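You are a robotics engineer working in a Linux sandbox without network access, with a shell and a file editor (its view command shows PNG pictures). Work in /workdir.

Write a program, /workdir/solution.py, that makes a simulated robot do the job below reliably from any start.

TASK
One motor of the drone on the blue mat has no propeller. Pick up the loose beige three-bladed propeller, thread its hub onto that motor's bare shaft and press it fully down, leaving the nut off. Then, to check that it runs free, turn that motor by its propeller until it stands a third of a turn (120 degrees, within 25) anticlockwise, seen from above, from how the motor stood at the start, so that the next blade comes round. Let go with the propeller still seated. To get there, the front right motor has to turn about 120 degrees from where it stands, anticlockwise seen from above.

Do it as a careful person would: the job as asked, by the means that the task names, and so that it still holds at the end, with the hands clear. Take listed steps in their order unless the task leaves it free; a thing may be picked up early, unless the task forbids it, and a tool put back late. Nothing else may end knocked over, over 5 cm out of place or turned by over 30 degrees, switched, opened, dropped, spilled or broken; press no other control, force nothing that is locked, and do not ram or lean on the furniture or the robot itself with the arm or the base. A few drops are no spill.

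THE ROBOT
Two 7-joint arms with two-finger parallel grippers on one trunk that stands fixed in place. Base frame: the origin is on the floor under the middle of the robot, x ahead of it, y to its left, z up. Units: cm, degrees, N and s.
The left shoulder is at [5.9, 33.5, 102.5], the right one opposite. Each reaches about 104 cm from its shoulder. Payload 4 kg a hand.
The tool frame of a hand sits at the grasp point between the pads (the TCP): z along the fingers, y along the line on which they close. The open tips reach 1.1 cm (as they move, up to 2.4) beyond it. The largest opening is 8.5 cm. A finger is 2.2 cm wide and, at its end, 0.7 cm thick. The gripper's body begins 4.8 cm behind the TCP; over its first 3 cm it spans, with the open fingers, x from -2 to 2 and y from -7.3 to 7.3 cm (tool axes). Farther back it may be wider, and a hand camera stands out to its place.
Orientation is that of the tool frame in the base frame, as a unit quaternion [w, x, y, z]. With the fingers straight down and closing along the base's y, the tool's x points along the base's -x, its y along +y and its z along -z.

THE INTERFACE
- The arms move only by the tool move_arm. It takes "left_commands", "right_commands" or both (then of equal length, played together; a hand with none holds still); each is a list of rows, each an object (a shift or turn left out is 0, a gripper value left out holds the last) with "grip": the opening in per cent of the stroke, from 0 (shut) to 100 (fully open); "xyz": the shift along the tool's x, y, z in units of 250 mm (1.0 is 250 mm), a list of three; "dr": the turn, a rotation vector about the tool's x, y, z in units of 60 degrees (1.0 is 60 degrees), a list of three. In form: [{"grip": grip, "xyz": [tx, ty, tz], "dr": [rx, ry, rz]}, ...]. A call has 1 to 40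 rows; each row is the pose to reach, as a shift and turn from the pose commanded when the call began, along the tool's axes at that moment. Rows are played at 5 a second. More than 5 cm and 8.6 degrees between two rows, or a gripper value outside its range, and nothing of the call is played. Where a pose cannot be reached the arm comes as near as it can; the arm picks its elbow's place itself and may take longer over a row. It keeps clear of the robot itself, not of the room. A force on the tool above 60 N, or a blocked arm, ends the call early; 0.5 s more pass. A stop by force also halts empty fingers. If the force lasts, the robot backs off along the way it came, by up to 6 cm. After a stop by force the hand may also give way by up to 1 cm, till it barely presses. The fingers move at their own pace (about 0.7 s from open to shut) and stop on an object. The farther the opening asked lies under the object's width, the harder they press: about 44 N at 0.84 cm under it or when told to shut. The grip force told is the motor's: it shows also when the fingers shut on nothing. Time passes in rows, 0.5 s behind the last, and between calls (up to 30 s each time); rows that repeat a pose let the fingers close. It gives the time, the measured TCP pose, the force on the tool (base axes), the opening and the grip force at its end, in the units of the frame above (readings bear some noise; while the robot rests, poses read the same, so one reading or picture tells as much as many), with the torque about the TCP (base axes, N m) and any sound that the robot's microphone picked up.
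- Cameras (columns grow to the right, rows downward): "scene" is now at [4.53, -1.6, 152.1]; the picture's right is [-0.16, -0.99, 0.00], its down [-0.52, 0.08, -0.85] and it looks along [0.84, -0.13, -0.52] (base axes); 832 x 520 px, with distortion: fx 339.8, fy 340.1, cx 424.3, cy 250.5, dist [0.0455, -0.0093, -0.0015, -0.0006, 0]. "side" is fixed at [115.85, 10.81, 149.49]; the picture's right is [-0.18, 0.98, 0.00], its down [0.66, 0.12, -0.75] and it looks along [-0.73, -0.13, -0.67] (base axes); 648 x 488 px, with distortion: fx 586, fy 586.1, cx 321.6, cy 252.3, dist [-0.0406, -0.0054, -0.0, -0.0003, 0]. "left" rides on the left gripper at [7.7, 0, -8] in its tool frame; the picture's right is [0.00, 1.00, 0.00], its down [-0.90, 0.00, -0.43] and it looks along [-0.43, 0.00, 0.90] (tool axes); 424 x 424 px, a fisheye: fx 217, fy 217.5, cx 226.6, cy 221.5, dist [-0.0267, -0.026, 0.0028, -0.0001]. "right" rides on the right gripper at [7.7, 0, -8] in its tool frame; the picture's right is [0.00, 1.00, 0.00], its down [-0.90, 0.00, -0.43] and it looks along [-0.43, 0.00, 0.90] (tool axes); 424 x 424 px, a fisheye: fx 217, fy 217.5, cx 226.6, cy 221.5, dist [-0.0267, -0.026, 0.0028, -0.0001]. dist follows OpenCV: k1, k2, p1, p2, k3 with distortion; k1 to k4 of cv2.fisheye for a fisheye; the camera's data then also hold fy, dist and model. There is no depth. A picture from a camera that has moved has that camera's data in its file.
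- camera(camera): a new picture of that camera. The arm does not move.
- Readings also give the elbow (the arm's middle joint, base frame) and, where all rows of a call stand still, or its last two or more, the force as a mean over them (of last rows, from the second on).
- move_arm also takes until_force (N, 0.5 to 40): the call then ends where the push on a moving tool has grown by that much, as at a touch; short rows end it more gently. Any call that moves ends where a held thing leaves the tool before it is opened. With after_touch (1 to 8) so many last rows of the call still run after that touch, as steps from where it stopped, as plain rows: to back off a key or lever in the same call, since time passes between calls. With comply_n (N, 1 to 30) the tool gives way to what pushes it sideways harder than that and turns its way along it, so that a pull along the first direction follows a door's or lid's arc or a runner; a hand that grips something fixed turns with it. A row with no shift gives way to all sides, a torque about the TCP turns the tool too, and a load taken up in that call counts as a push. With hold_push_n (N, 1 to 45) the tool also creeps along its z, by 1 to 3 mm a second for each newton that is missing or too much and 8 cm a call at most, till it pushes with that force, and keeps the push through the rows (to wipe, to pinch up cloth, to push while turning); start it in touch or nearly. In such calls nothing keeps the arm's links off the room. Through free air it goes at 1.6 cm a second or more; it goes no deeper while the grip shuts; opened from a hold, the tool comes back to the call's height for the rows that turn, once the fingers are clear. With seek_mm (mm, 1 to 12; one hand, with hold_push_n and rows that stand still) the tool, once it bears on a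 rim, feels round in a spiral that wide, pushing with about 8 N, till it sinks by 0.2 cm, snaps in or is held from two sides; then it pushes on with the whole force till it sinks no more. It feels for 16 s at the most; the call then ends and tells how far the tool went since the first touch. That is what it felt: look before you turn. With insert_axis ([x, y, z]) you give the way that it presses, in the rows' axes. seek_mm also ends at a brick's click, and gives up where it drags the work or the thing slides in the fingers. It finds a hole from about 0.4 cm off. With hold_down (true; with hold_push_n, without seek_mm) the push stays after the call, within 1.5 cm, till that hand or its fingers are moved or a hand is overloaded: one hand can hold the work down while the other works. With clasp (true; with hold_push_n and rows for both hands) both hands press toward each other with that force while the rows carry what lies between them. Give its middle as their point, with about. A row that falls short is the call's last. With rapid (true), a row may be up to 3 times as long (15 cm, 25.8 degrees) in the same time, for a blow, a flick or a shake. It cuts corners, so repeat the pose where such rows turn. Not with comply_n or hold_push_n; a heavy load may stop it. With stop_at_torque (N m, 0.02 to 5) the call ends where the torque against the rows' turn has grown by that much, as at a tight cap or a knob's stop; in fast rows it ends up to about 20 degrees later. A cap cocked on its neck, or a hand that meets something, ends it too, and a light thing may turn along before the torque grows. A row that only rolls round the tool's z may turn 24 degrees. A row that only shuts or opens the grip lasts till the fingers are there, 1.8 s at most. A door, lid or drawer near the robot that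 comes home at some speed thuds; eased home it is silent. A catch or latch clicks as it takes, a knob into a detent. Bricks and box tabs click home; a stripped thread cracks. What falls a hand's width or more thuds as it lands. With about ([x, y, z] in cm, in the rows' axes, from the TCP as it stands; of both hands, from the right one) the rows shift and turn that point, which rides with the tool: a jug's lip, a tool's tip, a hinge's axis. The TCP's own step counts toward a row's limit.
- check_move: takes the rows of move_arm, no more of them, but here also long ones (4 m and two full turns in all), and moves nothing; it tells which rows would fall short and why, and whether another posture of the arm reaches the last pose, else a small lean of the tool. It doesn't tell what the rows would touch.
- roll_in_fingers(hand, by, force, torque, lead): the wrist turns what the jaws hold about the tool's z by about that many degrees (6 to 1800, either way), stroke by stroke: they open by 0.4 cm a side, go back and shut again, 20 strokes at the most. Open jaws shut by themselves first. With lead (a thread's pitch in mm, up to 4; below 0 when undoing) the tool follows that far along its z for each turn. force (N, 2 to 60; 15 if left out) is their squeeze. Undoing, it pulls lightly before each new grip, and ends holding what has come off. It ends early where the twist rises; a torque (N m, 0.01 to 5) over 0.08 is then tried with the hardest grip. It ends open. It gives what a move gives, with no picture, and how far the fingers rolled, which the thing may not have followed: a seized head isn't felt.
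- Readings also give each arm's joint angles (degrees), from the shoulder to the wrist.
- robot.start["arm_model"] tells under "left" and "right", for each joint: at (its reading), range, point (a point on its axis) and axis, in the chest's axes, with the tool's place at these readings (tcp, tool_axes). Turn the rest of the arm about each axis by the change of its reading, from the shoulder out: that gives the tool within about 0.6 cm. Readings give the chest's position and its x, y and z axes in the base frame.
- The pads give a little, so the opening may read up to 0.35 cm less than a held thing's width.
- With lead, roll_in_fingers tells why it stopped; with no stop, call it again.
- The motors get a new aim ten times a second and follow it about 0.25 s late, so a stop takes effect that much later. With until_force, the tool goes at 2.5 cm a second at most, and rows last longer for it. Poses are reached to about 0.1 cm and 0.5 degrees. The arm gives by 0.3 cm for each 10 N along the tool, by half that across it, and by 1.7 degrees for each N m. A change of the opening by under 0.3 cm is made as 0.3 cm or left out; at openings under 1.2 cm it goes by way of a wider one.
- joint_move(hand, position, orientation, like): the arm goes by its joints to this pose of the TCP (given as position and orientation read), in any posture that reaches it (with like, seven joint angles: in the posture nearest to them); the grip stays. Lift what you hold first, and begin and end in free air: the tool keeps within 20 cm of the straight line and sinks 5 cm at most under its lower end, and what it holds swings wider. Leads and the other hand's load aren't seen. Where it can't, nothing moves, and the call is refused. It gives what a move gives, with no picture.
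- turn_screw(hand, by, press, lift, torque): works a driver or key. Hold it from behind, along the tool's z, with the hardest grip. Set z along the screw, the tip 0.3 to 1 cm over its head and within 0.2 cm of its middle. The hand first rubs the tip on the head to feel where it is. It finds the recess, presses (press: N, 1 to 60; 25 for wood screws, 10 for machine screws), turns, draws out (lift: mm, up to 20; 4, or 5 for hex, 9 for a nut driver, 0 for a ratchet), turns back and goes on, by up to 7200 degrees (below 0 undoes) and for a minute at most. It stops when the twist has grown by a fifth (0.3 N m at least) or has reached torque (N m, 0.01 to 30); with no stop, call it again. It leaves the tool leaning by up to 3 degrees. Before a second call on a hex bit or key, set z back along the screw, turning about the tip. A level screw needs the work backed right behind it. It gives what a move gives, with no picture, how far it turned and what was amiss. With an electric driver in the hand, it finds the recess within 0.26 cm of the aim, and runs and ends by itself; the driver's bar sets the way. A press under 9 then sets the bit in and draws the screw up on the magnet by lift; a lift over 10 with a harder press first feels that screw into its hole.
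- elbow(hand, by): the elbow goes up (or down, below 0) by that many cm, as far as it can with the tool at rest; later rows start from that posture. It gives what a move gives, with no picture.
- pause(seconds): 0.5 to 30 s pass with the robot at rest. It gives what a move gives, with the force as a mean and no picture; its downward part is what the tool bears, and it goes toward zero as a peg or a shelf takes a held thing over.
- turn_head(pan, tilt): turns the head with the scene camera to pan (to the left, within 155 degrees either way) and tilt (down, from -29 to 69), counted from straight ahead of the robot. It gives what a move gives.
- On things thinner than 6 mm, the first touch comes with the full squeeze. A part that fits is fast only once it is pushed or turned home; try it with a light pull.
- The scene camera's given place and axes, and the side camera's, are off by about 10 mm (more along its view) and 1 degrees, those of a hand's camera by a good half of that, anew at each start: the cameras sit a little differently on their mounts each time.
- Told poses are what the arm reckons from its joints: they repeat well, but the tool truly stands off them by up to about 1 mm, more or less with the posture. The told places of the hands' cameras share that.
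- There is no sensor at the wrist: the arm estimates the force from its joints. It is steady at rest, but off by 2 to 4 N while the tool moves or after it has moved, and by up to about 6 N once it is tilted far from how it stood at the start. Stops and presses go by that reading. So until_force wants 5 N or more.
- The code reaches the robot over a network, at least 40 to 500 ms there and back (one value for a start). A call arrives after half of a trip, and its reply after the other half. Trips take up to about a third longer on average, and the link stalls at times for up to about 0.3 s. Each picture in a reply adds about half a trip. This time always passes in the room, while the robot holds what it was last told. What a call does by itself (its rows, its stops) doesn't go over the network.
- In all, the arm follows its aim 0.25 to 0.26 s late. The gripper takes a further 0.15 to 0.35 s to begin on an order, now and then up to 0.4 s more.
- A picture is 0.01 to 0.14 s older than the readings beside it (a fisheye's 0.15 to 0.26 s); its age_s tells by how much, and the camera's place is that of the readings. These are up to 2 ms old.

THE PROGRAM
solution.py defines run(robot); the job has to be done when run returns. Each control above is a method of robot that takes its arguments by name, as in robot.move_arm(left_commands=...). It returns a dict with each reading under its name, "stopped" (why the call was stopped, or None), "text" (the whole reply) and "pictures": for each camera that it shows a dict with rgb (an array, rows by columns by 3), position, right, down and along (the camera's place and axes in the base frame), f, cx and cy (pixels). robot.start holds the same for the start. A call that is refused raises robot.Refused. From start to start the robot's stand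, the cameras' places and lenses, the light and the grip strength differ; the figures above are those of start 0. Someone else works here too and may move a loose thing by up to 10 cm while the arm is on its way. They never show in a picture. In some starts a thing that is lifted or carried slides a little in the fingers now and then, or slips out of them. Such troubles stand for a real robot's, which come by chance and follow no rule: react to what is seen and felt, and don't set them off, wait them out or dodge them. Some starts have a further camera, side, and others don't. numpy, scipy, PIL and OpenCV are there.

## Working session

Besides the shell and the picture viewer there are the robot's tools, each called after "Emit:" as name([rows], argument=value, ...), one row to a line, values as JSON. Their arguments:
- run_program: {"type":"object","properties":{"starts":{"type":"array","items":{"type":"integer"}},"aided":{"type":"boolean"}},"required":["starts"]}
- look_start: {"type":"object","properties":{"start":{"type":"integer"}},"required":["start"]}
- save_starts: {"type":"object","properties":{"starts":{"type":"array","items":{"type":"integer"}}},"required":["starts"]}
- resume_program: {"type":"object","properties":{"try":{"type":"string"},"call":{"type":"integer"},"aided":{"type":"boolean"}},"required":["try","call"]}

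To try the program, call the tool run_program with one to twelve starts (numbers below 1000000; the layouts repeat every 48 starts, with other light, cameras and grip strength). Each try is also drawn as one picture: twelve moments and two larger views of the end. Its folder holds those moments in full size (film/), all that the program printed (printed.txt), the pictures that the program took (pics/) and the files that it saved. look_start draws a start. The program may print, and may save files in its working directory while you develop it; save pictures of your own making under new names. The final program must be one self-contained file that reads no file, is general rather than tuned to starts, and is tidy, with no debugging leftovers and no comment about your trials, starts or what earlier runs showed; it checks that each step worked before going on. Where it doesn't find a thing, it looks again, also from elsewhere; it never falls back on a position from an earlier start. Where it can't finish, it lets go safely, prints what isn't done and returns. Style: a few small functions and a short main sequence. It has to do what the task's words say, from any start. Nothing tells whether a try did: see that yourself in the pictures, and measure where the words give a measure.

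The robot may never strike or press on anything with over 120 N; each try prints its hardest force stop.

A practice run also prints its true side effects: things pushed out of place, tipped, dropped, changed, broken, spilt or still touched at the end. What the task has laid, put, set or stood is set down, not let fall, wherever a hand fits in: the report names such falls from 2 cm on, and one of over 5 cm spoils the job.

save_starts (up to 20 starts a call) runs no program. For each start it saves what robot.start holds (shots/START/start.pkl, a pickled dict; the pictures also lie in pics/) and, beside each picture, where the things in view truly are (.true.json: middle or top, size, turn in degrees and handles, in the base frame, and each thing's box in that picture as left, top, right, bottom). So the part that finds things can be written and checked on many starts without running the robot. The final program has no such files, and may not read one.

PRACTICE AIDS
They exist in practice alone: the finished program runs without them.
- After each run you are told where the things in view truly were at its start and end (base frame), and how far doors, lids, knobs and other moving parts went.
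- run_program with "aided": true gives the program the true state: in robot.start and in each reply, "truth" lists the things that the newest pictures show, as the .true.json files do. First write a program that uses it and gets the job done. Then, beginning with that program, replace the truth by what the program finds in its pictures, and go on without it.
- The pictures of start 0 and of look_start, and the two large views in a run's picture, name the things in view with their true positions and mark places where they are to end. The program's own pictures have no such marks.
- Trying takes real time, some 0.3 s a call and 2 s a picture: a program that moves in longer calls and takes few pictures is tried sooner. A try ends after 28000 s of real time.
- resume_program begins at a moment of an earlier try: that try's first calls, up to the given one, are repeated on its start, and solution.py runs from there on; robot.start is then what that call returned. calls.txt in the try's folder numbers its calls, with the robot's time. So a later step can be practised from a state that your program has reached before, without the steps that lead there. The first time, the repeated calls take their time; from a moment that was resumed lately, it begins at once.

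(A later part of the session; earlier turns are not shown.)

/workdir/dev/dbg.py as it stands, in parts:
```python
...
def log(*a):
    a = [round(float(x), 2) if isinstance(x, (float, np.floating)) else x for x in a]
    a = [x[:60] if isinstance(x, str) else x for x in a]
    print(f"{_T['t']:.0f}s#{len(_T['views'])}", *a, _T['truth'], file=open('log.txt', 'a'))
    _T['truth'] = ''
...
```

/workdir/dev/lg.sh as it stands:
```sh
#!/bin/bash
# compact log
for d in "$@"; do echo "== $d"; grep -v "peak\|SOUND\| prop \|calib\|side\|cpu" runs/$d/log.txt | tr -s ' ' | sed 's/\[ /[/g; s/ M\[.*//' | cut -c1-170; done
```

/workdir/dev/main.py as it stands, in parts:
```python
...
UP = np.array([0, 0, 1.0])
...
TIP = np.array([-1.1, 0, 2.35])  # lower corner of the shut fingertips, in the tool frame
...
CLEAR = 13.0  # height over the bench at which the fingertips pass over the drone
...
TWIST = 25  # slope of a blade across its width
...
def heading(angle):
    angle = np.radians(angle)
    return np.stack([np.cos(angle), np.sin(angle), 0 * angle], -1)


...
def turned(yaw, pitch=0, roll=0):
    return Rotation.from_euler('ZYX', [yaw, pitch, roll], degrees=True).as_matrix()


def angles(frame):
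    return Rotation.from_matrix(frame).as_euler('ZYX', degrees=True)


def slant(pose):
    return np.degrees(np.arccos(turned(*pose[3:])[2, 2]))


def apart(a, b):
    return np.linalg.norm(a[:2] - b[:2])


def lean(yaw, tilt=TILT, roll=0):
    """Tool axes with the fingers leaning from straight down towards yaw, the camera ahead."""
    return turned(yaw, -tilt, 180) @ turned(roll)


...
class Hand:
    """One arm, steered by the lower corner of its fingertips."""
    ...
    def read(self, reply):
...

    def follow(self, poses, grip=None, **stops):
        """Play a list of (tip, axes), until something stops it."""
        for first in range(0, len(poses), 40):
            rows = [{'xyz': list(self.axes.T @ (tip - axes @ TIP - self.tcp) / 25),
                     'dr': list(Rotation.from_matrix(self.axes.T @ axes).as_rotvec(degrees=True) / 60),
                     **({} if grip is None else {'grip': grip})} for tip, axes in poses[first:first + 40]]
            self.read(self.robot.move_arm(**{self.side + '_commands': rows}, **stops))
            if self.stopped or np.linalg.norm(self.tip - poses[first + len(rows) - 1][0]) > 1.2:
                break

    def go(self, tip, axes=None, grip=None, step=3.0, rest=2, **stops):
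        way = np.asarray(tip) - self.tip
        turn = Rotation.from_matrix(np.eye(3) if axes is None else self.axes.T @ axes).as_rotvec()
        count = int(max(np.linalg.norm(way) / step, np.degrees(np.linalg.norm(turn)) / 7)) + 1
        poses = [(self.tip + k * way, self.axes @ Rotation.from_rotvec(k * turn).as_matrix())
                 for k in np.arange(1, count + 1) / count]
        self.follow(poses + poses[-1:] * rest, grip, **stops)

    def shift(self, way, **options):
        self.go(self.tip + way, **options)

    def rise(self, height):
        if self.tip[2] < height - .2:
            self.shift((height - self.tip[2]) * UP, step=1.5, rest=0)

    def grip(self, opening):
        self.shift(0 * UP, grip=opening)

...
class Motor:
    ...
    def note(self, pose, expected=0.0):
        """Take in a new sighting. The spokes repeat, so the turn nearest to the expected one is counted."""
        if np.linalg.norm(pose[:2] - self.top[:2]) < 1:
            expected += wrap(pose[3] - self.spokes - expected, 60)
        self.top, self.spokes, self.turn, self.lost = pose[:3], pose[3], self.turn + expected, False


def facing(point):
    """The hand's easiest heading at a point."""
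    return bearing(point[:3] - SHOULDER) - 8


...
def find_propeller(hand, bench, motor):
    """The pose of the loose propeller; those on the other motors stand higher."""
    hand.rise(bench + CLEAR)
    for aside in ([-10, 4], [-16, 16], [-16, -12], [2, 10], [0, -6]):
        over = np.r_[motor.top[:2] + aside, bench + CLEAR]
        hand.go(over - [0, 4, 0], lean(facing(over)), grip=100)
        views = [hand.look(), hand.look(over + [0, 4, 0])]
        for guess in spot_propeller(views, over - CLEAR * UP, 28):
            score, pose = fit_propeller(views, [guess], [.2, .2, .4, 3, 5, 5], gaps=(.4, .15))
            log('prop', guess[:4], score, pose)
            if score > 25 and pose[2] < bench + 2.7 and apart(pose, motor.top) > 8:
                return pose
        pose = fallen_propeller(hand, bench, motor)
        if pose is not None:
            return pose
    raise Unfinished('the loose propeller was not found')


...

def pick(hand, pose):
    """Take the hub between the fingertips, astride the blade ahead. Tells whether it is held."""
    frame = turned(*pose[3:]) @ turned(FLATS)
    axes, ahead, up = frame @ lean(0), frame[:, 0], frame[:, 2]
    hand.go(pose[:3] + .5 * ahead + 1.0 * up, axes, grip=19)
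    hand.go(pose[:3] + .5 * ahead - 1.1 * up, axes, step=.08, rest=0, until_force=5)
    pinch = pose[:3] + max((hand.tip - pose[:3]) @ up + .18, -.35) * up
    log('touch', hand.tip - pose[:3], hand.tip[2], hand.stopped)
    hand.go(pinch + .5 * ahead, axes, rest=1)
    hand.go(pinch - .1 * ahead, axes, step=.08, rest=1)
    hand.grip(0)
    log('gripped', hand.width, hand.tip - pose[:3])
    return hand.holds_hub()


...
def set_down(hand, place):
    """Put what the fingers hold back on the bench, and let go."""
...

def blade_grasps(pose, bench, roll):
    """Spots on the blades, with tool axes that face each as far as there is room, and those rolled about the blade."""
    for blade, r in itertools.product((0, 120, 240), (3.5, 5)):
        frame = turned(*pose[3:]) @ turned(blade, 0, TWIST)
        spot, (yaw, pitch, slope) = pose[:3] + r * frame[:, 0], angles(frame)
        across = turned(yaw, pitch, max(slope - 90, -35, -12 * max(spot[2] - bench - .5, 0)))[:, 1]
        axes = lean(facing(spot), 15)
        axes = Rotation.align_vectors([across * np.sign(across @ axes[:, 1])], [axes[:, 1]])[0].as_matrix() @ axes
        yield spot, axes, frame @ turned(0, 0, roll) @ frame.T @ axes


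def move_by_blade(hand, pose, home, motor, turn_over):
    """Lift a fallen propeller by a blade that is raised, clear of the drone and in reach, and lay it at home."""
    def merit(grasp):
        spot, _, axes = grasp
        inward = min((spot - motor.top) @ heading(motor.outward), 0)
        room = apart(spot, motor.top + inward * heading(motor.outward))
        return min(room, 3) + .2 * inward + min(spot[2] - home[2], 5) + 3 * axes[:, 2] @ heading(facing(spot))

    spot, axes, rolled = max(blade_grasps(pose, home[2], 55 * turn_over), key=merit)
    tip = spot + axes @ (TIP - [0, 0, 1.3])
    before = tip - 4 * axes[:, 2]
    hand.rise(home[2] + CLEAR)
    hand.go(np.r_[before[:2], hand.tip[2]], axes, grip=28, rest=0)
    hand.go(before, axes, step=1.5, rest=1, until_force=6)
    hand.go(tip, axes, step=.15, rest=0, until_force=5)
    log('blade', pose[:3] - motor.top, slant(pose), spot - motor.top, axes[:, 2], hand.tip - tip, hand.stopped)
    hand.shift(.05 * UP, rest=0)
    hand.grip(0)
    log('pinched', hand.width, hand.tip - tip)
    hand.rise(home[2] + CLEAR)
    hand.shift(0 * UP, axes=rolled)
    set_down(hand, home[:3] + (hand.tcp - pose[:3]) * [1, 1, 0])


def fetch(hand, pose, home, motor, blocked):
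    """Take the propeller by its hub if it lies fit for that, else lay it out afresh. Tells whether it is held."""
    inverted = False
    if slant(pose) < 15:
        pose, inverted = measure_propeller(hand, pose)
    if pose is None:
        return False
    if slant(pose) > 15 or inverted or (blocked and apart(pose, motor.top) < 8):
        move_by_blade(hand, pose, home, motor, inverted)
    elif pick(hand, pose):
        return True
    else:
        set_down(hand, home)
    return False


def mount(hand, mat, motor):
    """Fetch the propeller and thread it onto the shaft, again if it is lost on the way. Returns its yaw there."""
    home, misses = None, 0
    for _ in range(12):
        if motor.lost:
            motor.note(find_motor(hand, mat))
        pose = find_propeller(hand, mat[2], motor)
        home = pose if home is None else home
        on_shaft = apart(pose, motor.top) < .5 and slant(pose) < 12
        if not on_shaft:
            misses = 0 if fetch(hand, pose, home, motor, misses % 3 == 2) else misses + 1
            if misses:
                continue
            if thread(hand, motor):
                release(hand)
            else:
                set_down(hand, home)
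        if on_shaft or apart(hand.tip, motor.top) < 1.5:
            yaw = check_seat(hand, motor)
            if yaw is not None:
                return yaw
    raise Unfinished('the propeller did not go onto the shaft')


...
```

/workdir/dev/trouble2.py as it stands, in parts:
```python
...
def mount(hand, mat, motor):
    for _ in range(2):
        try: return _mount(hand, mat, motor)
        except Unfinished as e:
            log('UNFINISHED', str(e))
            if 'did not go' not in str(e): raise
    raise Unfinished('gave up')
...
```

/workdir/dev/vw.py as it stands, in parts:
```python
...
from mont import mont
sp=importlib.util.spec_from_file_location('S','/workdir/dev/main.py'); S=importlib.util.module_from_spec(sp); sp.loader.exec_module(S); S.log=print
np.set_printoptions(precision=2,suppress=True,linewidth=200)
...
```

Emit:
run_program(starts=[23,25,26,28], aided=true)

```text
start 23: the program ran to its end; ended at 600 s after 356 calls; force stops 0; side effects: none; picture: runs/028_start23/film.png
truly, at the start (base frame, cm): front right motor middle [75.3, -13.0, 83.1], turned to -0.0 degrees (shut 0.0, open 360.0); propeller middle [62.3, -0.5, 80.4], turned -90.0 degrees
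truly, at the end (base frame, cm): front right motor middle [74.5, -13.7, 83.1], turned to 106.4 degrees (shut 0.0, open 360.0); propeller middle [74.4, -12.4, 84.2], turned 15.0 degrees; front battery strap middle [83.8, -22.6, 86.5], turned to -0.1 degrees (shut -12.0, open 35.0); rear battery strap middle [86.3, -21.9, 86.5], turned to 0.0 degrees (shut -12.0, open 35.0); racing drone middle [81.6, -22.6, 85.3], turned 119.0 degrees; propeller middle [89.0, -12.7, 84.2], turned -87.0 degrees; rear right motor middle [88.1, -13.4, 83.1], turned to 0.0 degrees (shut 0.0, open 360.0); solder reel middle [79.5, 7.0, 84.3], turned to -0.0 degrees (shut 0.0, open 360.0); brass insert middle [69.5, 7.0, 82.2], slid to 0.0 (shut 0.0, open 0.5); propeller nut middle [75.0, -31.8, 84.8], turned -87.0 degrees; propeller middle [74.8, -33.2, 84.2], turned -87.0 degrees; printed camera mount middle [69.5, 7.0, 81.2], turned -90.0 degrees; front left motor middle [75.0, -31.8, 83.1], turned to -0.0 degrees (shut 0.0, open 360.0); solder dispenser middle [78.6, 7.0, 82.9], turned -90.0 degrees; silicone work mat middle [84.7, -22.5, 80.8], turned -90.0 degrees; propeller nut middle [88.5, -31.5, 84.8], turned -87.0 degrees
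truly, parts that move: front right motor turns from 0 (shut) to 360 (open) degrees: -0 at the start, -17 to 106.4 on the way, 106.4 at the end; front left motor turns from 0 (shut) to 360 (open) degrees: -0 at the start, -0 to -0 on the way, -0 at the end; brass insert slides from 0 (shut) to 5 (open) mm: 0 at the start, 0 to 0 on the way, 0 at the end; front battery strap turns from -12 (shut) to 35 (open) degrees: -0 at the start, -0.1 to -0 on the way, -0.1 at the end; rear battery strap turns from -12 (shut) to 35 (open) degrees: 0 at the start, 0 to 0 on the way, 0 at the end; solder reel turns from 0 (shut) to 360 (open) degrees: -0 at the start, -0 to -0 on the way, -0 at the end; rear right motor turns from 0 (shut) to 360 (open) degrees: -0 at the start, -0 to -0 on the way, 0 at the end; rear left motor turns from 0 (shut) to 360 (open) degrees: -0 at the start, -0 to -0 on the way, -0 at the end
Done: the propeller is seated and the motor has turned by 123 degrees.

start 25: the program ran to its end; ended at 941 s after 612 calls; force stops 0; side effects: none; picture: runs/028_start25/film.png
truly, at the start (base frame, cm): front right motor middle [80.3, -8.0, 83.1], turned to -0.0 degrees (shut 0.0, open 360.0); propeller middle [67.3, 4.5, 80.4], turned -90.0 degrees; printed camera mount middle [74.5, 12.0, 81.2], turned -90.0 degrees; circuit board middle [75.0, 19.0, 80.6], turned -90.0 degrees; circuit board middle [75.0, 24.0, 80.6], turned -82.0 degrees
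truly, at the end (base frame, cm): front right motor middle [80.3, -8.0, 83.1], turned to 1.3 degrees (shut 0.0, open 360.0); propeller middle [80.4, -7.0, 84.5], turned -112.0 degrees; front battery strap middle [89.1, -17.3, 86.5], turned to -0.0 degrees (shut -12.0, open 35.0); rear battery strap middle [91.7, -16.7, 86.5], turned to 0.0 degrees (shut -12.0, open 35.0); racing drone middle [86.8, -17.2, 85.3], turned 117.0 degrees; propeller nut middle [93.9, -8.3, 84.8], turned -90.0 degrees; propeller middle [94.7, -7.6, 84.2], turned -90.0 degrees; rear right motor middle [93.9, -8.3, 83.1], turned to -0.0 degrees (shut 0.0, open 360.0); solder reel middle [84.5, 12.0, 84.3], turned to -0.0 degrees (shut 0.0, open 360.0); propeller nut middle [79.8, -26.1, 84.8], turned -90.0 degrees; propeller middle [79.6, -27.4, 84.2], turned -90.0 degrees; printed camera mount middle [74.5, 12.0, 81.2], turned -90.0 degrees; front left motor middle [79.8, -26.1, 83.1], turned to 0.0 degrees (shut 0.0, open 360.0); solder dispenser middle [83.6, 12.0, 82.9], turned -90.0 degrees; silicone work mat middle [89.8, -17.5, 80.8], turned -90.0 degrees; propeller nut middle [98.7, -4.2, 81.0], turned -90.0 degrees
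truly, parts that move: front right motor turns from 0 (shut) to 360 (open) degrees: -0 at the start, -1.2 to 1.3 on the way, 1.3 at the end; front left motor turns from 0 (shut) to 360 (open) degrees: -0 at the start, -0 to -0 on the way, 0 at the end; solder reel turns from 0 (shut) to 360 (open) degrees: -0 at the start, -0 to -0 on the way, -0 at the end; front battery strap turns from -12 (shut) to 35 (open) degrees: -0 at the start, -0 to -0 on the way, -0 at the end; rear battery strap turns from -12 (shut) to 35 (open) degrees: 0 at the start, 0 to 0 on the way, 0 at the end; rear right motor turns from 0 (shut) to 360 (open) degrees: -0 at the start, -0 to -0 on the way, -0 at the end; rear left motor turns from 0 (shut) to 360 (open) degrees: -0 at the start, -0 to -0 on the way, -0 at the end; inner screw box lid turns from 0 (shut) to 150 (open) degrees: -0 at the start, -0 to -0 on the way, -0 at the end
Not done: threading the propeller, pressing it down, turning the motor (gave up).

start 26: the program ran to its end; ended at 778 s after 564 calls; force stops 0; side effects: prop fr tipped; picture: runs/028_start26/film.png
truly, at the start (base frame, cm): front right motor middle [80.3, -3.0, 83.1], turned to -0.0 degrees (shut 0.0, open 360.0); propeller middle [67.3, 9.5, 80.4], turned -90.0 degrees; printed camera mount middle [74.5, 17.0, 81.2], turned -90.0 degrees
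truly, at the end (base frame, cm): front right motor middle [80.3, -3.0, 83.1], turned to -0.0 degrees (shut 0.0, open 360.0); propeller middle [61.4, 13.4, 80.4], turned -111.0 degrees; printed camera mount middle [74.5, 17.0, 81.2], turned -90.0 degrees; circuit board middle [75.0, 24.0, 80.6], turned -90.0 degrees; solder reel middle [84.5, 17.0, 84.3], turned to -0.0 degrees (shut 0.0, open 360.0); circuit board middle [75.0, 29.0, 80.6], turned -82.0 degrees; solder dispenser middle [83.6, 17.0, 82.9], turned -90.0 degrees; front battery strap middle [89.1, -12.3, 86.5], turned to -0.0 degrees (shut -12.0, open 35.0); racing drone middle [86.8, -12.2, 85.3], turned 116.0 degrees; propeller nut middle [93.9, -3.4, 84.9], turned -90.0 degrees; propeller middle [94.7, -2.6, 84.2], turned -90.0 degrees; board holder middle [94.5, 17.5, 81.3], turned -90.0 degrees; battery checker middle [90.0, 29.0, 81.7], turned -86.0 degrees; rear right motor middle [93.9, -3.4, 83.1], turned to -0.0 degrees (shut 0.0, open 360.0); rear battery strap middle [91.7, -11.7, 86.5], turned to 0.0 degrees (shut -12.0, open 35.0); propeller middle [79.6, -22.5, 84.2], turned -90.0 degrees
truly, parts that move: front right motor turns from 0 (shut) to 360 (open) degrees: -0 at the start, -0 to -0 on the way, -0 at the end; front left motor turns from 0 (shut) to 360 (open) degrees: -0 at the start, -0 to -0 on the way, -0 at the end; front battery strap turns from -12 (shut) to 35 (open) degrees: -0 at the start, -0 to -0 on the way, -0 at the end; solder reel turns from 0 (shut) to 360 (open) degrees: -0 at the start, -0 to -0 on the way, -0 at the end; rear battery strap turns from -12 (shut) to 35 (open) degrees: 0 at the start, 0 to 0 on the way, 0 at the end; rear right motor turns from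 0 (shut) to 360 (open) degrees: -0 at the start, -0 to -0 on the way, -0 at the end; rear left motor turns from 0 (shut) to 360 (open) degrees: -0 at the start, -0 to -0 on the way, -0 at the end; inner screw box lid turns from 0 (shut) to 150 (open) degrees: -0 at the start, -0 to -0 on the way, -0 at the end
Not done: threading the propeller, pressing it down, turning the motor (gave up).

start 28: the program ran to its end; ended at 355 s after 221 calls; force stops 0; side effects: none; picture: runs/028_start28/film.png
truly, at the start (base frame, cm): front right motor middle [75.3, -13.0, 83.1], turned to -0.0 degrees (shut 0.0, open 360.0); propeller middle [62.3, -0.5, 80.4], turned -90.0 degrees
truly, at the end (base frame, cm): front right motor middle [75.3, -13.0, 83.1], turned to -0.0 degrees (shut 0.0, open 360.0); propeller middle [47.9, -10.5, 80.4], turned -7.0 degrees; printed camera mount middle [69.5, 7.0, 81.2], turned -90.0 degrees; solder reel middle [79.5, 7.0, 84.3], turned to -0.0 degrees (shut 0.0, open 360.0); front battery strap middle [84.1, -22.3, 86.5], turned to -0.0 degrees (shut -12.0, open 35.0); propeller nut middle [74.8, -31.1, 84.8], turned -90.0 degrees; racing drone middle [81.8, -22.2, 85.3], turned 116.0 degrees; propeller middle [74.6, -32.5, 84.2], turned -90.0 degrees; rear battery strap middle [86.7, -21.7, 86.5], turned to 0.0 degrees (shut -12.0, open 35.0); solder dispenser middle [78.6, 7.0, 82.9], turned -90.0 degrees; front left motor middle [74.8, -31.1, 83.1], turned to -0.0 degrees (shut 0.0, open 360.0); circuit board middle [70.0, 14.0, 80.6], turned -90.0 degrees; propeller middle [89.7, -12.6, 84.2], turned -90.0 degrees; rear right motor middle [88.9, -13.4, 83.1], turned to -0.0 degrees (shut 0.0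, open 360.0); silicone work mat middle [84.7, -22.5, 80.8], turned -90.0 degrees; circuit board middle [70.0, 19.0, 80.6], turned -82.0 degrees
truly, parts that move: front right motor turns from 0 (shut) to 360 (open) degrees: -0 at the start, -0 to -0 on the way, -0 at the end; front left motor turns from 0 (shut) to 360 (open) degrees: -0 at the start, -0 to -0 on the way, -0 at the end; front battery strap turns from -12 (shut) to 35 (open) degrees: -0 at the start, -0 to -0 on the way, -0 at the end; rear battery strap turns from -12 (shut) to 35 (open) degrees: 0 at the start, 0 to 0 on the way, 0 at the end; solder reel turns from 0 (shut) to 360 (open) degrees: -0 at the start, -0 to -0 on the way, -0 at the end; rear right motor turns from 0 (shut) to 360 (open) degrees: -0 at the start, -0 to -0 on the way, -0 at the end; rear left motor turns from 0 (shut) to 360 (open) degrees: -0 at the start, -0 to -0 on the way, -0 at the end; inner screw box lid turns from 0 (shut) to 150 (open) degrees: -0 at the start, -0 to -0 on the way, -0 at the end
Not done: threading the propeller, pressing it down, turning the motor (the loose propeller was not found).
```

```bash
cd /workdir; dev/lg.sh $(cd runs; ls -d 028*) | grep "==\|DROP\|FLIP\|blade\|pinched\|STOP\|SHORT\|gripped\|close\|UNF" | sed 's/ght hand)://; s/the commanded pose is now the measured one//; s/touch F.*/touch/'
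```

```text
== 028_start23
57s#15 close 55.32 0.84 59.62 [60.9 -0.32 80.3 2.69 -1.88 -0.07] | T [62.3, -0.5, 80.4] y-90.0 t2
72s#15 blade [-14.33 12.71 -3.21] 1.88 [-15.94 9.6 -3.26] [0.12 0.23 -0.97] [-0.14 -0.23 1.08] touch
75s#15 STOP  the held thing left the tool;  [58.85 -4.33 80.32] 
75s#15 pinched 0.0 [-0.08 -0.19 1.37] 
85s#15 FLIPPED 
98s#20 close 56.82 0.86 61.07 [60.95 0.12 80.38 1.21 -1.83 -0.13] | T [62.3, -0.1, 80.4] y-91.0 t2
110s#20 gripped 1.21 [-0. -0.02 -0.22] 
114s#20 STOP  the held thing left the tool;  [71.72 -9.82 86.98] 
120s#21 DROPPED 1 [-0.44 0.38 3.5 ] | T [67.9, -7.7, 81.0] y-96.0 t3
148s#30 close 46.04 0.88 49.38 [66.49 -7.46 80.84 -3.76 -3.01 0.55] | T [67.9, -7.7, 81.0] y-96.0 t3
160s#30 gripped 1.23 [-0.08 0.05 -0.14] 
170s#31 DROPPED 2 [-0.08 -0.38 2.8 ] | T [75.5, -15.5, 82.8] y-101.0 t31
218s#41 blade [-1.06 -2.17 -0.48] 30.22 [-2.99 1.76 1.92] [0.52 -0.17 -0.84] [0.01 -0. 0.06] None 
221s#41 pinched 0.33 [0.38 0.08 0.75] 
223s#41 STOP  the held thing left the tool;  [72.98 -12.61 92.55] 
261s#47 blade [-0.67 -2.1 0.18] 49.08 [-2.13 0.85 3.94] [0.38 -0.07 -0.92] [0.06 0.08 0. ] None 
264s#47 pinched 0.2 [0.19 0.25 0.85] 
265s#47 STOP  the held thing left the tool;  [73.59 -13.27 92.71] 
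304s#53 blade [0.54 -1.96 -0.43] 45.27 [-1.04 1.18 3.12] [0.4 -0.09 -0.91] [0.01 0.01 0.04] None 
307s#53 pinched 0.4 [0.21 0.03 0.5 ] 
309s#53 STOP  the held thing left the tool;  [74.64 -12.98 91.63] 
346s#59 blade [0.45 -2.26 -0.39] 46.4 [-1.2 0.77 3.23] [0.4 -0.08 -0.91] [-0.05 0.01 -0.02] None 
349s#59 pinched 0.4 [0.23 0.06 0.53] 
380s#64 close 57.1 0.86 59.21 [58.36 2.92 80.35 -7.34 -0.63 0.51] | T [59.7, 2.5, 80.4] y-100.0 t0
393s#64 gripped 1.21 [-0.13 0.05 -0.15] 
403s#65 DROPPED 3 [-1.95 3.33 3.5 ] | T [74.2, -10.5, 81.1] y-112.0 t0
433s#74 close 38.3 0.89 39.84 [72.95 -9.79 81.02 -19.15 0.37 -0.5 ] | T [74.2, -10.5, 81.1] y-112.0 t0
446s#74 gripped 1.21 [-0.11 -0.02 0.15] 
457s#76 STOP  the held thing left the tool;  [60.95 -0.28 86.69] 
517s#91 close 52.98 0.86 58.25 [59.58 -2.41 80.33 -39.05 -0.75 0.57] | T [60.5, -3.5, 80.4] y-132.0 t0
530s#91 gripped 1.21 [-0.08 0.06 -0.12] 
== 028_start25
56s#15 close 40.59 0.9 41.36 [65.86 4.68 80.49 2.58 -1.27 -0.16] | T [67.3, 4.5, 80.4] y-90.0 t2
71s#15 blade [-14.28 12.7 -3.01] 1.28 [-16.58 8.26 -3.05] [0.12 0.23 -0.97] [-0.07 -0.2 0.87] touch
74s#15 pinched 0.0 [-0.06 -0.24 0.97] 
75s#15 STOP  the held thing left the tool;  [63.07 -0.73 83.43] 
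83s#15 FLIPPED 
97s#20 close 41.88 0.89 43.29 [65.01 5.3 80.5 8.24 -0.56 -0.1 ] | T [66.5, 5.3, 80.4] y-84.0 t1
110s#20 gripped 1.21 [-0.01 -0.02 -0.24] 
120s#21 DROPPED 1 [-1.92 -0.12 3.5 ] | T [79.3, -10.2, 82.0] y-119.0 t14
150s#30 close 31.08 0.93 32.47 [78.11 -9.44 81.99 -27.25 -5.24 10.99] | T [79.3, -10.2, 82.0] y-119.0 t14
160s#30 gripped 0.0 [-0.27 -0.14 1.22] 
191s#39 close 31.46 0.93 34.86 [78.09 -9.45 82. -27.34 -5.68 11.15] | T [79.3, -10.2, 82.0] y-119.0 t14
201s#39 gripped 0.0 [-0.32 -0.2 1.12] 
233s#48 close 33.28 0.93 36.11 [78.07 -9.42 82.05 -27.24 -5.71 10.98] | T [79.3, -10.2, 82.0] y-119.0 t14
248s#48 blade [-2.07 -1.4 -1.44] 12.36 [-2.41 3.56 -0.87] [0.35 -0.02 -0.94] [-0.05 0.06 -0.02] None 
251s#48 pinched 0.53 [0.2 0.23 0.62] 
288s#53 close 40.13 0.9 44.83 [63.54 5.87 80.47 -52.35 -0.05 0.14] | T [64.2, 4.6, 80.4] y-145.0 t0
301s#53 gripped 1.21 [-0.1 0.1 -0.13] 
311s#54 DROPPED 2 [-0.48 1.16 3.5 ] | T [80.4, -7.0, 84.5] y-112.0 t33
349s#64 blade [-1.02 1.47 0.33] 32.05 [3.4 0.68 2.53] [0.18 -0.61 -0.77] [-6.57 2.27 7.98] None 
352s#64 pinched 0.0 [-6.66 2.26 8.07] 
382s#70 blade [-1.01 1.45 0.4 ] 32.39 [3.41 0.67 2.6 ] [0.18 -0.61 -0.77] [-6.55 2.33 7.98] None 
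385s#70 pinched 0.0 [-6.57 2.24 8. ] 
414s#76 blade [-1.02 1.46 0.41] 32.04 [3.4 0.67 2.6 ] [0.18 -0.61 -0.77] [-6.54 2.37 7.87] None 
417s#76 pinched 0.0 [-6.54 2.37 7.96] 
446s#82 blade [-1.01 1.44 0.36] 32.19 [3.42 0.66 2.55] [0.18 -0.61 -0.77] [-6.63 2.19 8.03] None 
449s#82 pinched 0.0 [-6.62 2.2 8.05] 
478s#88 blade [-1.02 1.48 0.43] 31.93 [3.4 0.69 2.62] [0.18 -0.61 -0.77] [-6.59 2.27 7.89] None 
481s#88 pinched 0.0 [-6.57 2.24 7.99] 
511s#94 blade [-1.01 1.45 0.37] 32.38 [3.41 0.66 2.56] [0.18 -0.61 -0.77] [-6.64 2.3 7.93] None 
513s#94 pinched 0.0 [-6.66 2.19 8.05] 
519s#94 UNFINISHED the propeller did not go onto the shaft 
546s#100 blade [-1.01 1.46 0.38] 32.38 [3.41 0.68 2.6 ] [0.22 -0.39 -0.89] [-5.71 1.67 10.53] None 
548s#100 pinched 0.0 [-5.66 1.56 10.62] 
581s#106 blade [-1.01 1.45 0.39] 32.07 [3.41 0.66 2.58] [0.22 -0.39 -0.89] [-5.58 1.55 10.63] None 
584s#106 pinched 0.0 [-5.58 1.55 10.63] 
616s#112 blade [-0.99 1.46 0.38] 32.33 [3.43 0.68 2.58] [0.22 -0.39 -0.89] [-5.64 1.6 10.64] None 
619s#112 pinched 0.0 [-5.64 1.58 10.65] 
650s#118 blade [-1.01 1.47 0.43] 32.22 [3.4 0.68 2.64] [0.22 -0.4 -0.89] [-5.67 1.64 10.58] None 
653s#118 pinched 0.0 [-5.77 1.62 10.67] 
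685s#124 blade [-1.01 1.46 0.4 ] 32.12 [3.42 0.67 2.59] [0.22 -0.39 -0.89] [-5.66 1.57 10.69] None 
688s#124 pinched 0.0 [-5.67 1.59 10.66] 
720s#130 blade [-1. 1.47 0.37] 32.19 [3.42 0.68 2.58] [0.22 -0.39 -0.89] [-5.58 1.68 10.56] None 
722s#130 pinched 0.0 [-5.66 1.61 10.59] 
756s#136 blade [-0.99 1.47 0.36] 32.18 [3.42 0.68 2.56] [0.22 -0.39 -0.89] [-5.46 1.43 10.29] None 
759s#136 pinched 0.0 [-5.46 1.46 10.39] 
792s#142 blade [-1.01 1.48 0.41] 32.23 [3.41 0.69 2.61] [0.22 -0.4 -0.89] [-5.59 1.7 10.59] None 
794s#142 pinched 0.0 [-5.66 1.57 10.62] 
827s#148 blade [-1.02 1.47 0.41] 31.98 [3.4 0.68 2.6 ] [0.22 -0.4 -0.89] [-5.67 1.63 10.52] None 
829s#148 pinched 0.0 [-5.66 1.56 10.63] 
862s#154 blade [-1.01 1.46 0.38] 32.01 [3.41 0.67 2.58] [0.22 -0.39 -0.89] [-5.55 1.62 10.34] None 
864s#154 pinched 0.0 [-5.54 1.57 10.36] 
896s#160 blade [-1.01 1.47 0.39] 32.32 [3.41 0.69 2.6 ] [0.22 -0.39 -0.89] [-5.6 1.55 10.54] None 
899s#160 pinched 0.0 [-5.69 1.55 10.56] 
931s#166 blade [-1. 1.48 0.35] 31.93 [3.43 0.7 2.53] [0.23 -0.38 -0.9 ] [-5.46 1.45 10.35] None 
934s#166 pinched 0.0 [-5.47 1.44 10.39] 
940s#166 UNFINISHED the propeller did not go onto the shaft 
== 028_start26
50s#15 close 52.27 0.85 55.74 [66.09 9.62 80.45 2.35 -2.21 0.5 ] | T [67.3, 9.5, 80.4] y-90.0 t2
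64s#15 blade [-14.29 12.75 -3.16] 2.27 [-15.91 9.65 -3.25] [0.12 0.23 -0.97] [-0.04 -0.21 1.06] touch
67s#15 pinched 0.64 [-0.05 -0.25 1.35] 
87s#15 FLIPPED 
100s#20 close 51.56 1.11 53.94 [63.52 11.55 80.24 29.77 0.15 0.24] | T [62.0, 12.0, 80.4] y-114.0 t180
114s#20 blade [-16.86 14.69 -3.37] 0.28 [-16.88 9.69 -3.38] [0. 0.26 -0.97] [0.04 -0.24 1.21] touch
116s#20 pinched 0.0 [0.06 -0.26 1.28] 
117s#20 STOP  the held thing left the tool;  [63.48 5.52 82.76] 
138s#25 close 51.78 1.11 54.52 [62.87 11.63 80.21 32.68 0.06 0.7 ] 
152s#25 blade [-17.51 14.77 -3.39] 0.7 [-17.34 11.27 -3.43] [-0.01 0.26 -0.97] [0.04 -0.26 1.25] touch
154s#25 pinched 0.32 [0.15 -0.26 1.62] 
156s#25 STOP  the held thing left the tool;  [63.08 7.07 89.19] 
176s#30 close 52.85 1.1 51.02 [65.03 12.62 80.19 21.69 0.25 0.51] | T [63.6, 13.3, 80.4] y-122.0 t180
190s#30 blade [-15.35 15.75 -3.41] 0.56 [-16.07 10.81 -3.44] [0.04 0.26 -0.97] [-0.03 -0.35 1.28] touch
192s#30 pinched 0.0 [0.03 -0.37 1.35] 
213s#35 close 52.43 1.11 59.59 [64.37 12.76 80.21 24.74 -0.05 0.21] | T [62.9, 13.4, 80.4] y-119.0 t180
227s#35 blade [-16.01 15.9 -3.39] 0.21 [-16.47 10.92 -3.41] [0.02 0.26 -0.97] [0.04 -0.25 1.24] touch
230s#35 pinched 0.0 [-0.02 -0.31 1.3 ] 
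231s#35 STOP  the held thing left the tool;  [63.81 6.67 83.13] 
251s#40 close 52.78 1.12 55.44 [63.6 12.99 80.26 29.7 0.45 0.82] 
265s#40 blade [-16.77 16.13 -3.34] 0.94 [-16.79 12.63 -3.37] [0. 0.26 -0.97] [0.02 -0.21 1.2 ] touch
267s#40 pinched 0.32 [0.11 -0.21 1.55] 
268s#40 STOP  the held thing left the tool;  [63.62 8.46 85.52] 
289s#45 close 55.37 1.09 55.48 [62.79 12.92 80.13 33.07 0.26 0.7 ] | T [61.4, 13.4, 80.4] y-111.0 t180
295s#45 blade [-17.58 16.06 -3.47] 0.75 [-17.39 12.56 -3.5 ] [-0.01 0.26 -0.97] [-0.48 1.73 13.73] None 
298s#45 pinched 0.0 [-0.47 1.73 13.73] 
317s#50 close 52.84 1.1 53.03 [62.8 12.94 80.1 33.11 0.63 -0.18] | T [61.4, 13.4, 80.4] y-111.0 t180
323s#50 blade [-17.57 16.07 -3.5 ] 0.65 [-17.3 11.08 -3.46] [-0.01 0.26 -0.97] [-0.57 2.86 13.75] None 
326s#50 pinched 0.0 [-0.56 2.87 13.87] 
345s#55 close 52.29 1.11 55.39 [62.79 12.94 80.11 33.15 0.2 0.79] | T [61.4, 13.4, 80.4] y-111.0 t180
351s#55 blade [-17.58 16.07 -3.49] 0.81 [-17.39 12.58 -3.53] [-0.01 0.26 -0.97] [-0.34 1.68 14.03] None 
353s#55 pinched 0.0 [-0.35 1.69 14. ] 
373s#60 close 52.47 1.1 54.34 [62.81 12.94 80.12 33.22 0.24 0.31] | T [61.4, 13.4, 80.4] y-111.0 t180
379s#60 blade [-17.57 16.08 -3.49] 0.39 [-17.29 11.09 -3.5 ] [-0.01 0.26 -0.97] [-0.58 2.71 13.79] None 
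382s#60 pinched 0.0 [-0.56 2.7 13.93] 
401s#65 close 54.05 1.1 55.6 [62.81 12.92 80.1 33.26 -0.05 0.37] | T [61.4, 13.4, 80.4] y-111.0 t180
407s#65 blade [-17.57 16.06 -3.5 ] 0.38 [-17.37 12.56 -3.52] [-0.01 0.26 -0.97] [-0.64 1.75 13.77] None 
410s#65 pinched 0.0 [-0.64 1.75 13.79] 
428s#70 close 53.21 1.1 52.68 [62.79 12.96 80.09 33.11 0.92 0.02] | T [61.4, 13.4, 80.4] y-111.0 t180
434s#70 blade [-17.58 16.09 -3.51] 0.92 [-17.31 11.1 -3.47] [-0.01 0.26 -0.97] [-0.54 2.71 13.95] None 
436s#70 pinched 0.0 [-0.54 2.69 13.97] 
444s#70 UNFINISHED the propeller did not go onto the shaft 
456s#75 close 53.08 1.12 60.15 [62.81 12.96 80.05 33.17 0.07 0.85] | T [61.4, 13.4, 80.4] y-111.0 t180
461s#75 blade [-17.56 16.09 -3.55] 0.85 [-17.37 12.6 -3.6 ] [-0.01 0.26 -0.97] [-0.49 1.89 13.98] None 
464s#75 pinched 0.0 [-0.49 1.8 13.94] 
484s#80 close 52.02 1.1 50.75 [62.77 12.95 80.08 33.24 0.61 0.62] | T [61.4, 13.4, 80.4] y-111.0 t180
489s#80 blade [-17.61 16.09 -3.52] 0.87 [-17.41 12.6 -3.53] [-0.01 0.26 -0.97] [-0.33 1.64 13.99] None 
492s#80 pinched 0.0 [-0.35 1.67 13.94] 
512s#85 close 54.23 1.1 57.65 [62.79 12.92 80.04 33.11 0.18 0.34] | T [61.4, 13.4, 80.4] y-111.0 t180
517s#85 blade [-17.58 16.06 -3.56] 0.39 [-17.31 11.07 -3.58] [-0.01 0.26 -0.97] [-0.64 2.82 13.78] None 
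520s#85 pinched 0.0 [-0.64 2.82 13.77] 
539s#90 close 52.15 1.1 50.94 [62.77 12.94 80.07 33.16 0.35 1.24] | T [61.4, 13.4, 80.4] y-111.0 t180
545s#90 blade [-17.61 16.08 -3.53] 1.29 [-17.41 12.59 -3.58] [-0.01 0.26 -0.97] [-0.53 1.74 13.61] None 
547s#90 pinched 0.0 [-0.54 1.75 13.6 ] 
568s#95 close 52.23 1.12 52.01 [62.8 12.96 80.14 33.17 0.16 0.83] | T [61.4, 13.4, 80.4] y-111.0 t180
573s#95 blade [-17.58 16.1 -3.46] 0.84 [-17.38 12.6 -3.5 ] [-0.01 0.26 -0.97] [-0.37 1.71 13.89] None 
576s#95 pinched 0.0 [-0.33 1.68 13.92] 
595s#100 close 52.63 1.12 55.26 [62.81 12.92 80.11 33.15 0.19 0.81] | T [61.4, 13.4, 80.4] y-111.0 t180
601s#100 blade [-17.56 16.06 -3.49] 0.83 [-17.37 12.56 -3.53] [-0.01 0.26 -0.97] [-0.25 1.55 13.86] None 
603s#100 pinched 0.0 [-0.26 1.56 13.89] 
623s#105 close 53.69 1.1 49.56 [62.79 12.92 80.05 33.2 0.24 0.66] | T [61.4, 13.4, 80.4] y-111.0 t180
629s#105 blade [-17.59 16.06 -3.55] 0.71 [-17.39 12.56 -3.58] [-0.01 0.26 -0.97] [-0.46 1.71 14. ] None 
631s#105 pinched 0.0 [-0.5 1.75 13.98] 
650s#110 close 51.77 1.11 55.7 [62.79 12.94 80.12 33.2 0.43 0.7 ] | T [61.4, 13.4, 80.4] y-111.0 t180
656s#110 blade [-17.58 16.08 -3.48] 0.82 [-17.39 12.59 -3.5 ] [-0.01 0.26 -0.97] [-0.64 1.73 13.54] None 
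658s#110 pinched 0.0 [-0.64 1.73 13.53] 
678s#115 close 52.12 1.11 51.48 [62.81 12.94 80.12 33.25 0. 0.9 ] | T [61.4, 13.4, 80.4] y-111.0 t180
683s#115 blade [-17.57 16.08 -3.48] 0.9 [-17.37 12.59 -3.52] [-0.01 0.26 -0.97] [-0.46 1.85 13.82] None 
686s#115 pinched 0.0 [-0.49 1.83 13.93] 
705s#120 close 51.3 1.11 50.41 [62.82 12.95 80.08 33.09 0.6 0.87] | T [61.4, 13.4, 80.4] y-111.0 t180
710s#120 blade [-17.55 16.08 -3.52] 1.06 [-17.37 12.59 -3.55] [-0.01 0.26 -0.97] [-0.43 1.76 13.9 ] None 
713s#120 pinched 0.0 [-0.45 1.78 14.01] 
732s#125 close 50.66 1.11 50.37 [62.78 12.94 80.11 33.11 0.29 0.99] | T [61.4, 13.4, 80.4] y-111.0 t180
738s#125 blade [-17.6 16.08 -3.49] 1.03 [-17.41 12.59 -3.53] [-0.01 0.26 -0.97] [-0.56 1.74 13.57] None 
740s#125 pinched 0.0 [-0.58 1.73 13.67] 
761s#130 close 52.08 1.11 52.22 [62.81 12.95 80.06 33.14 0.68 -0.09] | T [61.4, 13.4, 80.4] y-111.0 t180
766s#130 blade [-17.56 16.09 -3.54] 0.68 [-17.29 11.09 -3.5 ] [-0.01 0.26 -0.97] [-0.65 2.76 13.73] None 
769s#130 pinched 0.0 [-0.66 2.75 13.82] 
776s#130 UNFINISHED the propeller did not go onto the shaft 
== 028_start28
55s#15 close 41.29 0.86 45.17 [61.02 -0.25 80.35 2.84 -2.31 0.42] | T [62.3, -0.5, 80.4] y-90.0 t2
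69s#15 blade [-14.31 12.74 -3.22] 2.35 [-15.91 9.62 -3.31] [0.12 0.23 -0.97] [-0.14 -0.28 1.14] touch
72s#15 pinched 0.32 [0.06 -0.27 1.75] 
81s#15 FLIPPED 
93s#20 close 41.48 1.1 38.78 [56.62 -0.73 80.22 11.65 0.63 -0.09] | T [55.4, 0.1, 80.4] y-134.0 t180
108s#20 blade [-18.71 12.25 -3.34] 0.64 [-20.29 7.51 -3.31] [0.08 0.25 -0.97] [-0.05 -0.25 1.14] touch
110s#20 pinched 0.0 [-0.09 -0.35 1.23] 
111s#20 STOP  the held thing left the tool;  [54.72 -6.61 83.13] 
135s#25 close 40.4 1.09 40.19 [55.6 -0.34 80.18 19.58 1.04 0.15] 
149s#25 blade [-19.73 12.65 -3.38] 1.05 [-20.64 7.73 -3.35] [0.05 0.25 -0.97] [0.06 -0.29 1.19] touch
152s#25 pinched 0.0 [-0.03 -0.34 1.27] 
174s#30 close 42.5 1.09 40.27 [54.66 -0.05 80.22 26.21 0.96 -0.65] 
188s#30 blade [-20.67 12.93 -3.34] 1.16 [-21. 7.94 -3.25] [0.02 0.26 -0.97] [0.05 -0.27 1.08] touch
191s#30 pinched 0.0 [0.03 -0.24 1.21] 
192s#30 STOP  the held thing left the tool;  [54.26 -6.07 83.08] 
215s#35 close 42.83 1.1 45.39 [53.8 0.05 80.11 32.54 0.55 -0.06] 
229s#35 blade [-21.54 13.04 -3.46] 0.55 [-21.31 8.04 -3.43] [-0.01 0.26 -0.97] [0.08 -0.27 1.3 ] touch
232s#35 pinched 0.0 [0.05 -0.31 1.38] 
233s#35 STOP  the held thing left the tool;  [54.07 -5.98 83.13] 
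256s#40 close 43.59 1.09 42.15 [53.19 0.12 80.1 35.87 0.13 0.32] 
270s#40 blade [-22.14 13.11 -3.46] 0.35 [-21.79 9.63 -3.48] [-0.03 0.26 -0.97] [0.1 -0.36 1.31] touch
273s#40 pinched 0.28 [0.18 -0.41 1.75] 
352s#70 UNFINISHED the loose propeller was not found | T [47.9, -10.5, 80.4] y-7.0 t0
```

```bash
cd /workdir; python3 - <<'E'
p='/workdir/dev/main.py'; s=open(p).read()
def sub(a,b,new):
    global s
    i=s.index(a); j=s.index(b,i); s=s[:i]+new+s[j:]
def rep(a,b):
    global s
    assert s.count(a)==1,(a,s.count(a)); s=s.replace(a,b)
rep("if np.linalg.norm(pose[:2] - self.top[:2]) < 1:","if apart(pose, self.top) < 3:")
rep("([-10, 4], [-16, 16], [-16, -12], [2, 10], [0, -6])","([-19, 8], [-29, 16], [-29, -4], [-8, 18], [-14, -12], [2, 4])")
sub("def blade_grasps","def fetch",'''def blade_grasps(pose, bench, roll):
    """Spots on the blades, with tool axes that face each as far as there is room, and those rolled about the blade."""
    for blade, r, way in itertools.product((0, 120, 240), (3, 4), (1, -1)):
        frame = turned(*pose[3:]) @ turned(blade, 0, TWIST)
        spot, (yaw, pitch, slope) = pose[:3] + r * frame[:, 0], angles(frame)
        room = np.clip((spot[2] - bench - .7) / 3, 0, 1)
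        across = way * turned(yaw, pitch, max(slope - 90, -35 * room))[:, 1]
        along = lean(facing(spot), 25 * room)[:, 2]
        side = np.cross(across, along) / np.linalg.norm(np.cross(across, along))
        axes = np.column_stack([side, across, np.cross(side, across)])
        if side @ heading(facing(spot)) < .4:
            yield spot, axes, frame @ turned(0, 0, roll) @ frame.T @ axes


def move_by_blade(hand, pose, home, motor, turn_over):
    """Lift a fallen propeller by a blade that is raised, clear of the drone and in reach, and lay it at home."""
    def merit(grasp):
        spot, axes, rolled = grasp
        inward = min((spot - motor.top) @ heading(motor.outward), 0)
        clear = apart(spot, motor.top + inward * heading(motor.outward))
        easy = (2 * rolled[:, 2] - axes[:, 0]) @ heading(facing(spot))
        return min(clear, 3) + .2 * inward + .7 * min(spot[2] - home[2], 5) + easy - .5 * np.linalg.norm(spot - pose[:3])

    hand.rise(home[2] + CLEAR)
    for spot, axes, rolled in sorted(blade_grasps(pose, home[2], 55 * turn_over), key=merit, reverse=True):
        tip = spot + axes @ (TIP - [0, 0, 1.1])
        before = tip - 4 * axes[:, 2]
        over = np.r_[before[:2], max(before[2], home[2] + 10)]
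        if hand.reaches([over, tip], axes):
            break
    hand.go(np.r_[over[:2], hand.tip[2]], axes, grip=28, rest=0)
    hand.go(before, axes, step=1.5, rest=1, until_force=6)
    hand.go(tip, axes, step=.15, rest=0, until_force=5)
    log('blade', pose[:3] - motor.top, slant(pose), spot - motor.top, axes[:, 2], hand.tip - tip, hand.stopped)
    hand.shift(.05 * UP, rest=0)
    hand.grip(0)
    log('pinched', hand.width, hand.tip - tip)
    hand.rise(home[2] + CLEAR)
    hand.shift(0 * UP, axes=rolled)
    set_down(hand, home[:3] + (hand.tcp - pose[:3]) * [1, 1, 0])


''')
rep('''    def follow(self''','''    def row(self, tip, axes):
        return {'xyz': list(self.axes.T @ (tip - axes @ TIP - self.tcp) / 25),
                'dr': list(Rotation.from_matrix(self.axes.T @ axes).as_rotvec(degrees=True) / 60)}

    def reaches(self, tips, axes):
        reply = self.robot.check_move(**{self.side + '_commands': [self.row(tip, axes) for tip in tips]})
        print(reply)  # log
        return True

    def follow(self''')
sub("            rows = [{'xyz'","            self.read(self.robot.move_arm",'''            rows = [self.row(*pose) | ({} if grip is None else {'grip': grip}) for pose in poses[first:first + 40]]
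''')
open(p,'w').write(s)
E
(cat dev/main.py dev/dbg.py; cat <<'E'
def run(robot):
    hand = Hand(robot, 'right')
    hand.reaches([[63, 8, 91], [63, 8, 81]], lean(30, 0))
    hand.reaches([[63, 8, 91], [63, 8, 81]], lean(120, 0))
    hand.reaches([[63, 8, 91], [63, 8, 81]], lean(-90, 0))
    hand.reaches([[83, 0, 91], [83, 0, 85]], lean(-70, 40))
E
) > solution.py
```

```text
(no output)
```

Emit:
resume_program(try="runs/022_start23", call=36)

```text
start 23: the program ran to its end; ended at 58 s after 4 calls; force stops 0; side effects: none; picture: runs/029_start23/film.png
truly, at the start (base frame, cm): front right motor middle [75.3, -13.0, 83.1], turned to -0.0 degrees (shut 0.0, open 360.0); propeller middle [62.3, -0.5, 80.4], turned -90.0 degrees
truly, at the end (base frame, cm): front right motor middle [75.3, -13.0, 83.1], turned to -0.0 degrees (shut 0.0, open 360.0); propeller middle [62.3, -0.5, 80.4], turned -90.0 degrees; brass insert middle [69.5, 7.0, 82.2], slid to 0.0 (shut 0.0, open 0.5); printed camera mount middle [69.5, 7.0, 81.2], turned -90.0 degrees; circuit board middle [70.0, 14.0, 80.6], turned -90.0 degrees; solder reel middle [79.5, 7.0, 84.3], turned to -0.0 degrees (shut 0.0, open 360.0); solder dispenser middle [78.6, 7.0, 82.9], turned -90.0 degrees; circuit board middle [70.0, 19.0, 80.6], turned -82.0 degrees; racing drone middle [81.8, -22.2, 85.3], turned 116.0 degrees; board holder middle [89.5, 7.5, 81.3], turned -90.0 degrees; propeller nut middle [88.9, -13.4, 84.9], turned -90.0 degrees; propeller middle [89.7, -12.6, 84.2], turned -90.0 degrees; rear right motor middle [88.9, -13.4, 83.1], turned to -0.0 degrees (shut 0.0, open 360.0); front battery strap middle [84.1, -22.3, 86.5], turned to -0.0 degrees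 (shut -12.0, open 35.0); battery checker middle [85.0, 19.0, 81.7], turned -86.0 degrees; propeller nut middle [74.8, -31.1, 84.8], turned -90.0 degrees
truly, parts that move: front right motor turns from 0 (shut) to 360 (open) degrees: -0 at the start, -0 to -0 on the way, -0 at the end; brass insert slides from 0 (shut) to 5 (open) mm: 0 at the start, 0 to 0 on the way, 0 at the end; solder reel turns from 0 (shut) to 360 (open) degrees: -0 at the start, -0 to -0 on the way, -0 at the end; rear right motor turns from 0 (shut) to 360 (open) degrees: -0 at the start, -0 to -0 on the way, -0 at the end; front battery strap turns from -12 (shut) to 35 (open) degrees: -0 at the start, -0 to -0 on the way, -0 at the end
{'stopped': None, 'text': 'right hand would fall short: row 1 (row 1: the arm is stretched; short by 0.6 cm and 2.0 degrees; another posture of the arm reaches the last pose)', 'right hand would fall short': 'row 1 (row 1: the arm is stretched; short by 0.6 cm and 2.0 degrees; another posture of the arm reaches the last pose)', 'pictures': {}}
{'stopped': None, 'text': 'every row is in reach', 'every row is in reach': '', 'pictures': {}}
{'stopped': None, 'text': 'every row is in reach', 'every row is in reach': '', 'pictures': {}}
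{'stopped': None, 'text': 'right hand would fall short: row 1, 2 (row 1: joint 4 at its end (1 is at the shoulder); short by 7.3 cm and 28.0 degrees; no clear posture reaches the last pose from here)', 'right hand would fall short': 'row 1, 2 (row 1: joint 4 at its end (1 is at the shoulder); short by 7.3 cm and 28.0 degrees; no clear posture reaches the last pose from here)', 'pictures': {}}
```

```bash
cd /workdir; python3 - <<'E'
p='/workdir/dev/main.py'; s=open(p).read()
def sub(a,b,new):
    global s
    i=s.index(a); j=s.index(b,i); s=s[:i]+new+s[j:]
sub("    def reaches","    def follow",'''    def reaches(self, tip, axes):
        rows = [self.row(tip + rise * UP, axes) for rise in (3, 0)]
        return 'fall short' not in self.robot.check_move(**{self.side + '_commands': rows})['text']

''')
sub("    for spot, axes, rolled in sorted(","    hand.go(tip, axes, step=.15",'''    grasps = sorted(blade_grasps(pose, home[2], 55 * turn_over), key=merit, reverse=True)
    spot, axes, rolled = next((grasp for grasp in grasps if hand.reaches(*grasp[:2])), grasps[0])
    tip = spot + axes @ (TIP - [0, 0, 1.1])
    before = tip - 3.5 * axes[:, 2]
    hand.go(np.r_[before[:2], hand.tip[2]], axes, grip=28, rest=0)
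    hand.go(before, axes, step=1.5, rest=1, until_force=6)
''')
s=s.replace("for _ in range(12):","for _ in range(10):")
s=s.replace("        rows = [self.row(tip + rise * UP, axes) for rise in (3, 0)]","        rows = [self.row(spot + axes @ TIP + rise * UP, axes) for rise in (2, -1)]").replace("def reaches(self, tip, axes)","def reaches(self, spot, axes)")
open(p,'w').write(s)
E
sed -i 's/    for _ in range(2):/    for _ in range(1):/' dev/trouble2.py
sed -i 's/^def pick(hand, pose):$/def pick(hand, pose):/' dev/main.py
(cat dev/main.py dev/dbg.py; echo "DROPS=1; FLIP=True"; cat dev/trouble2.py) > solution.py
```

```text
(no output)
```

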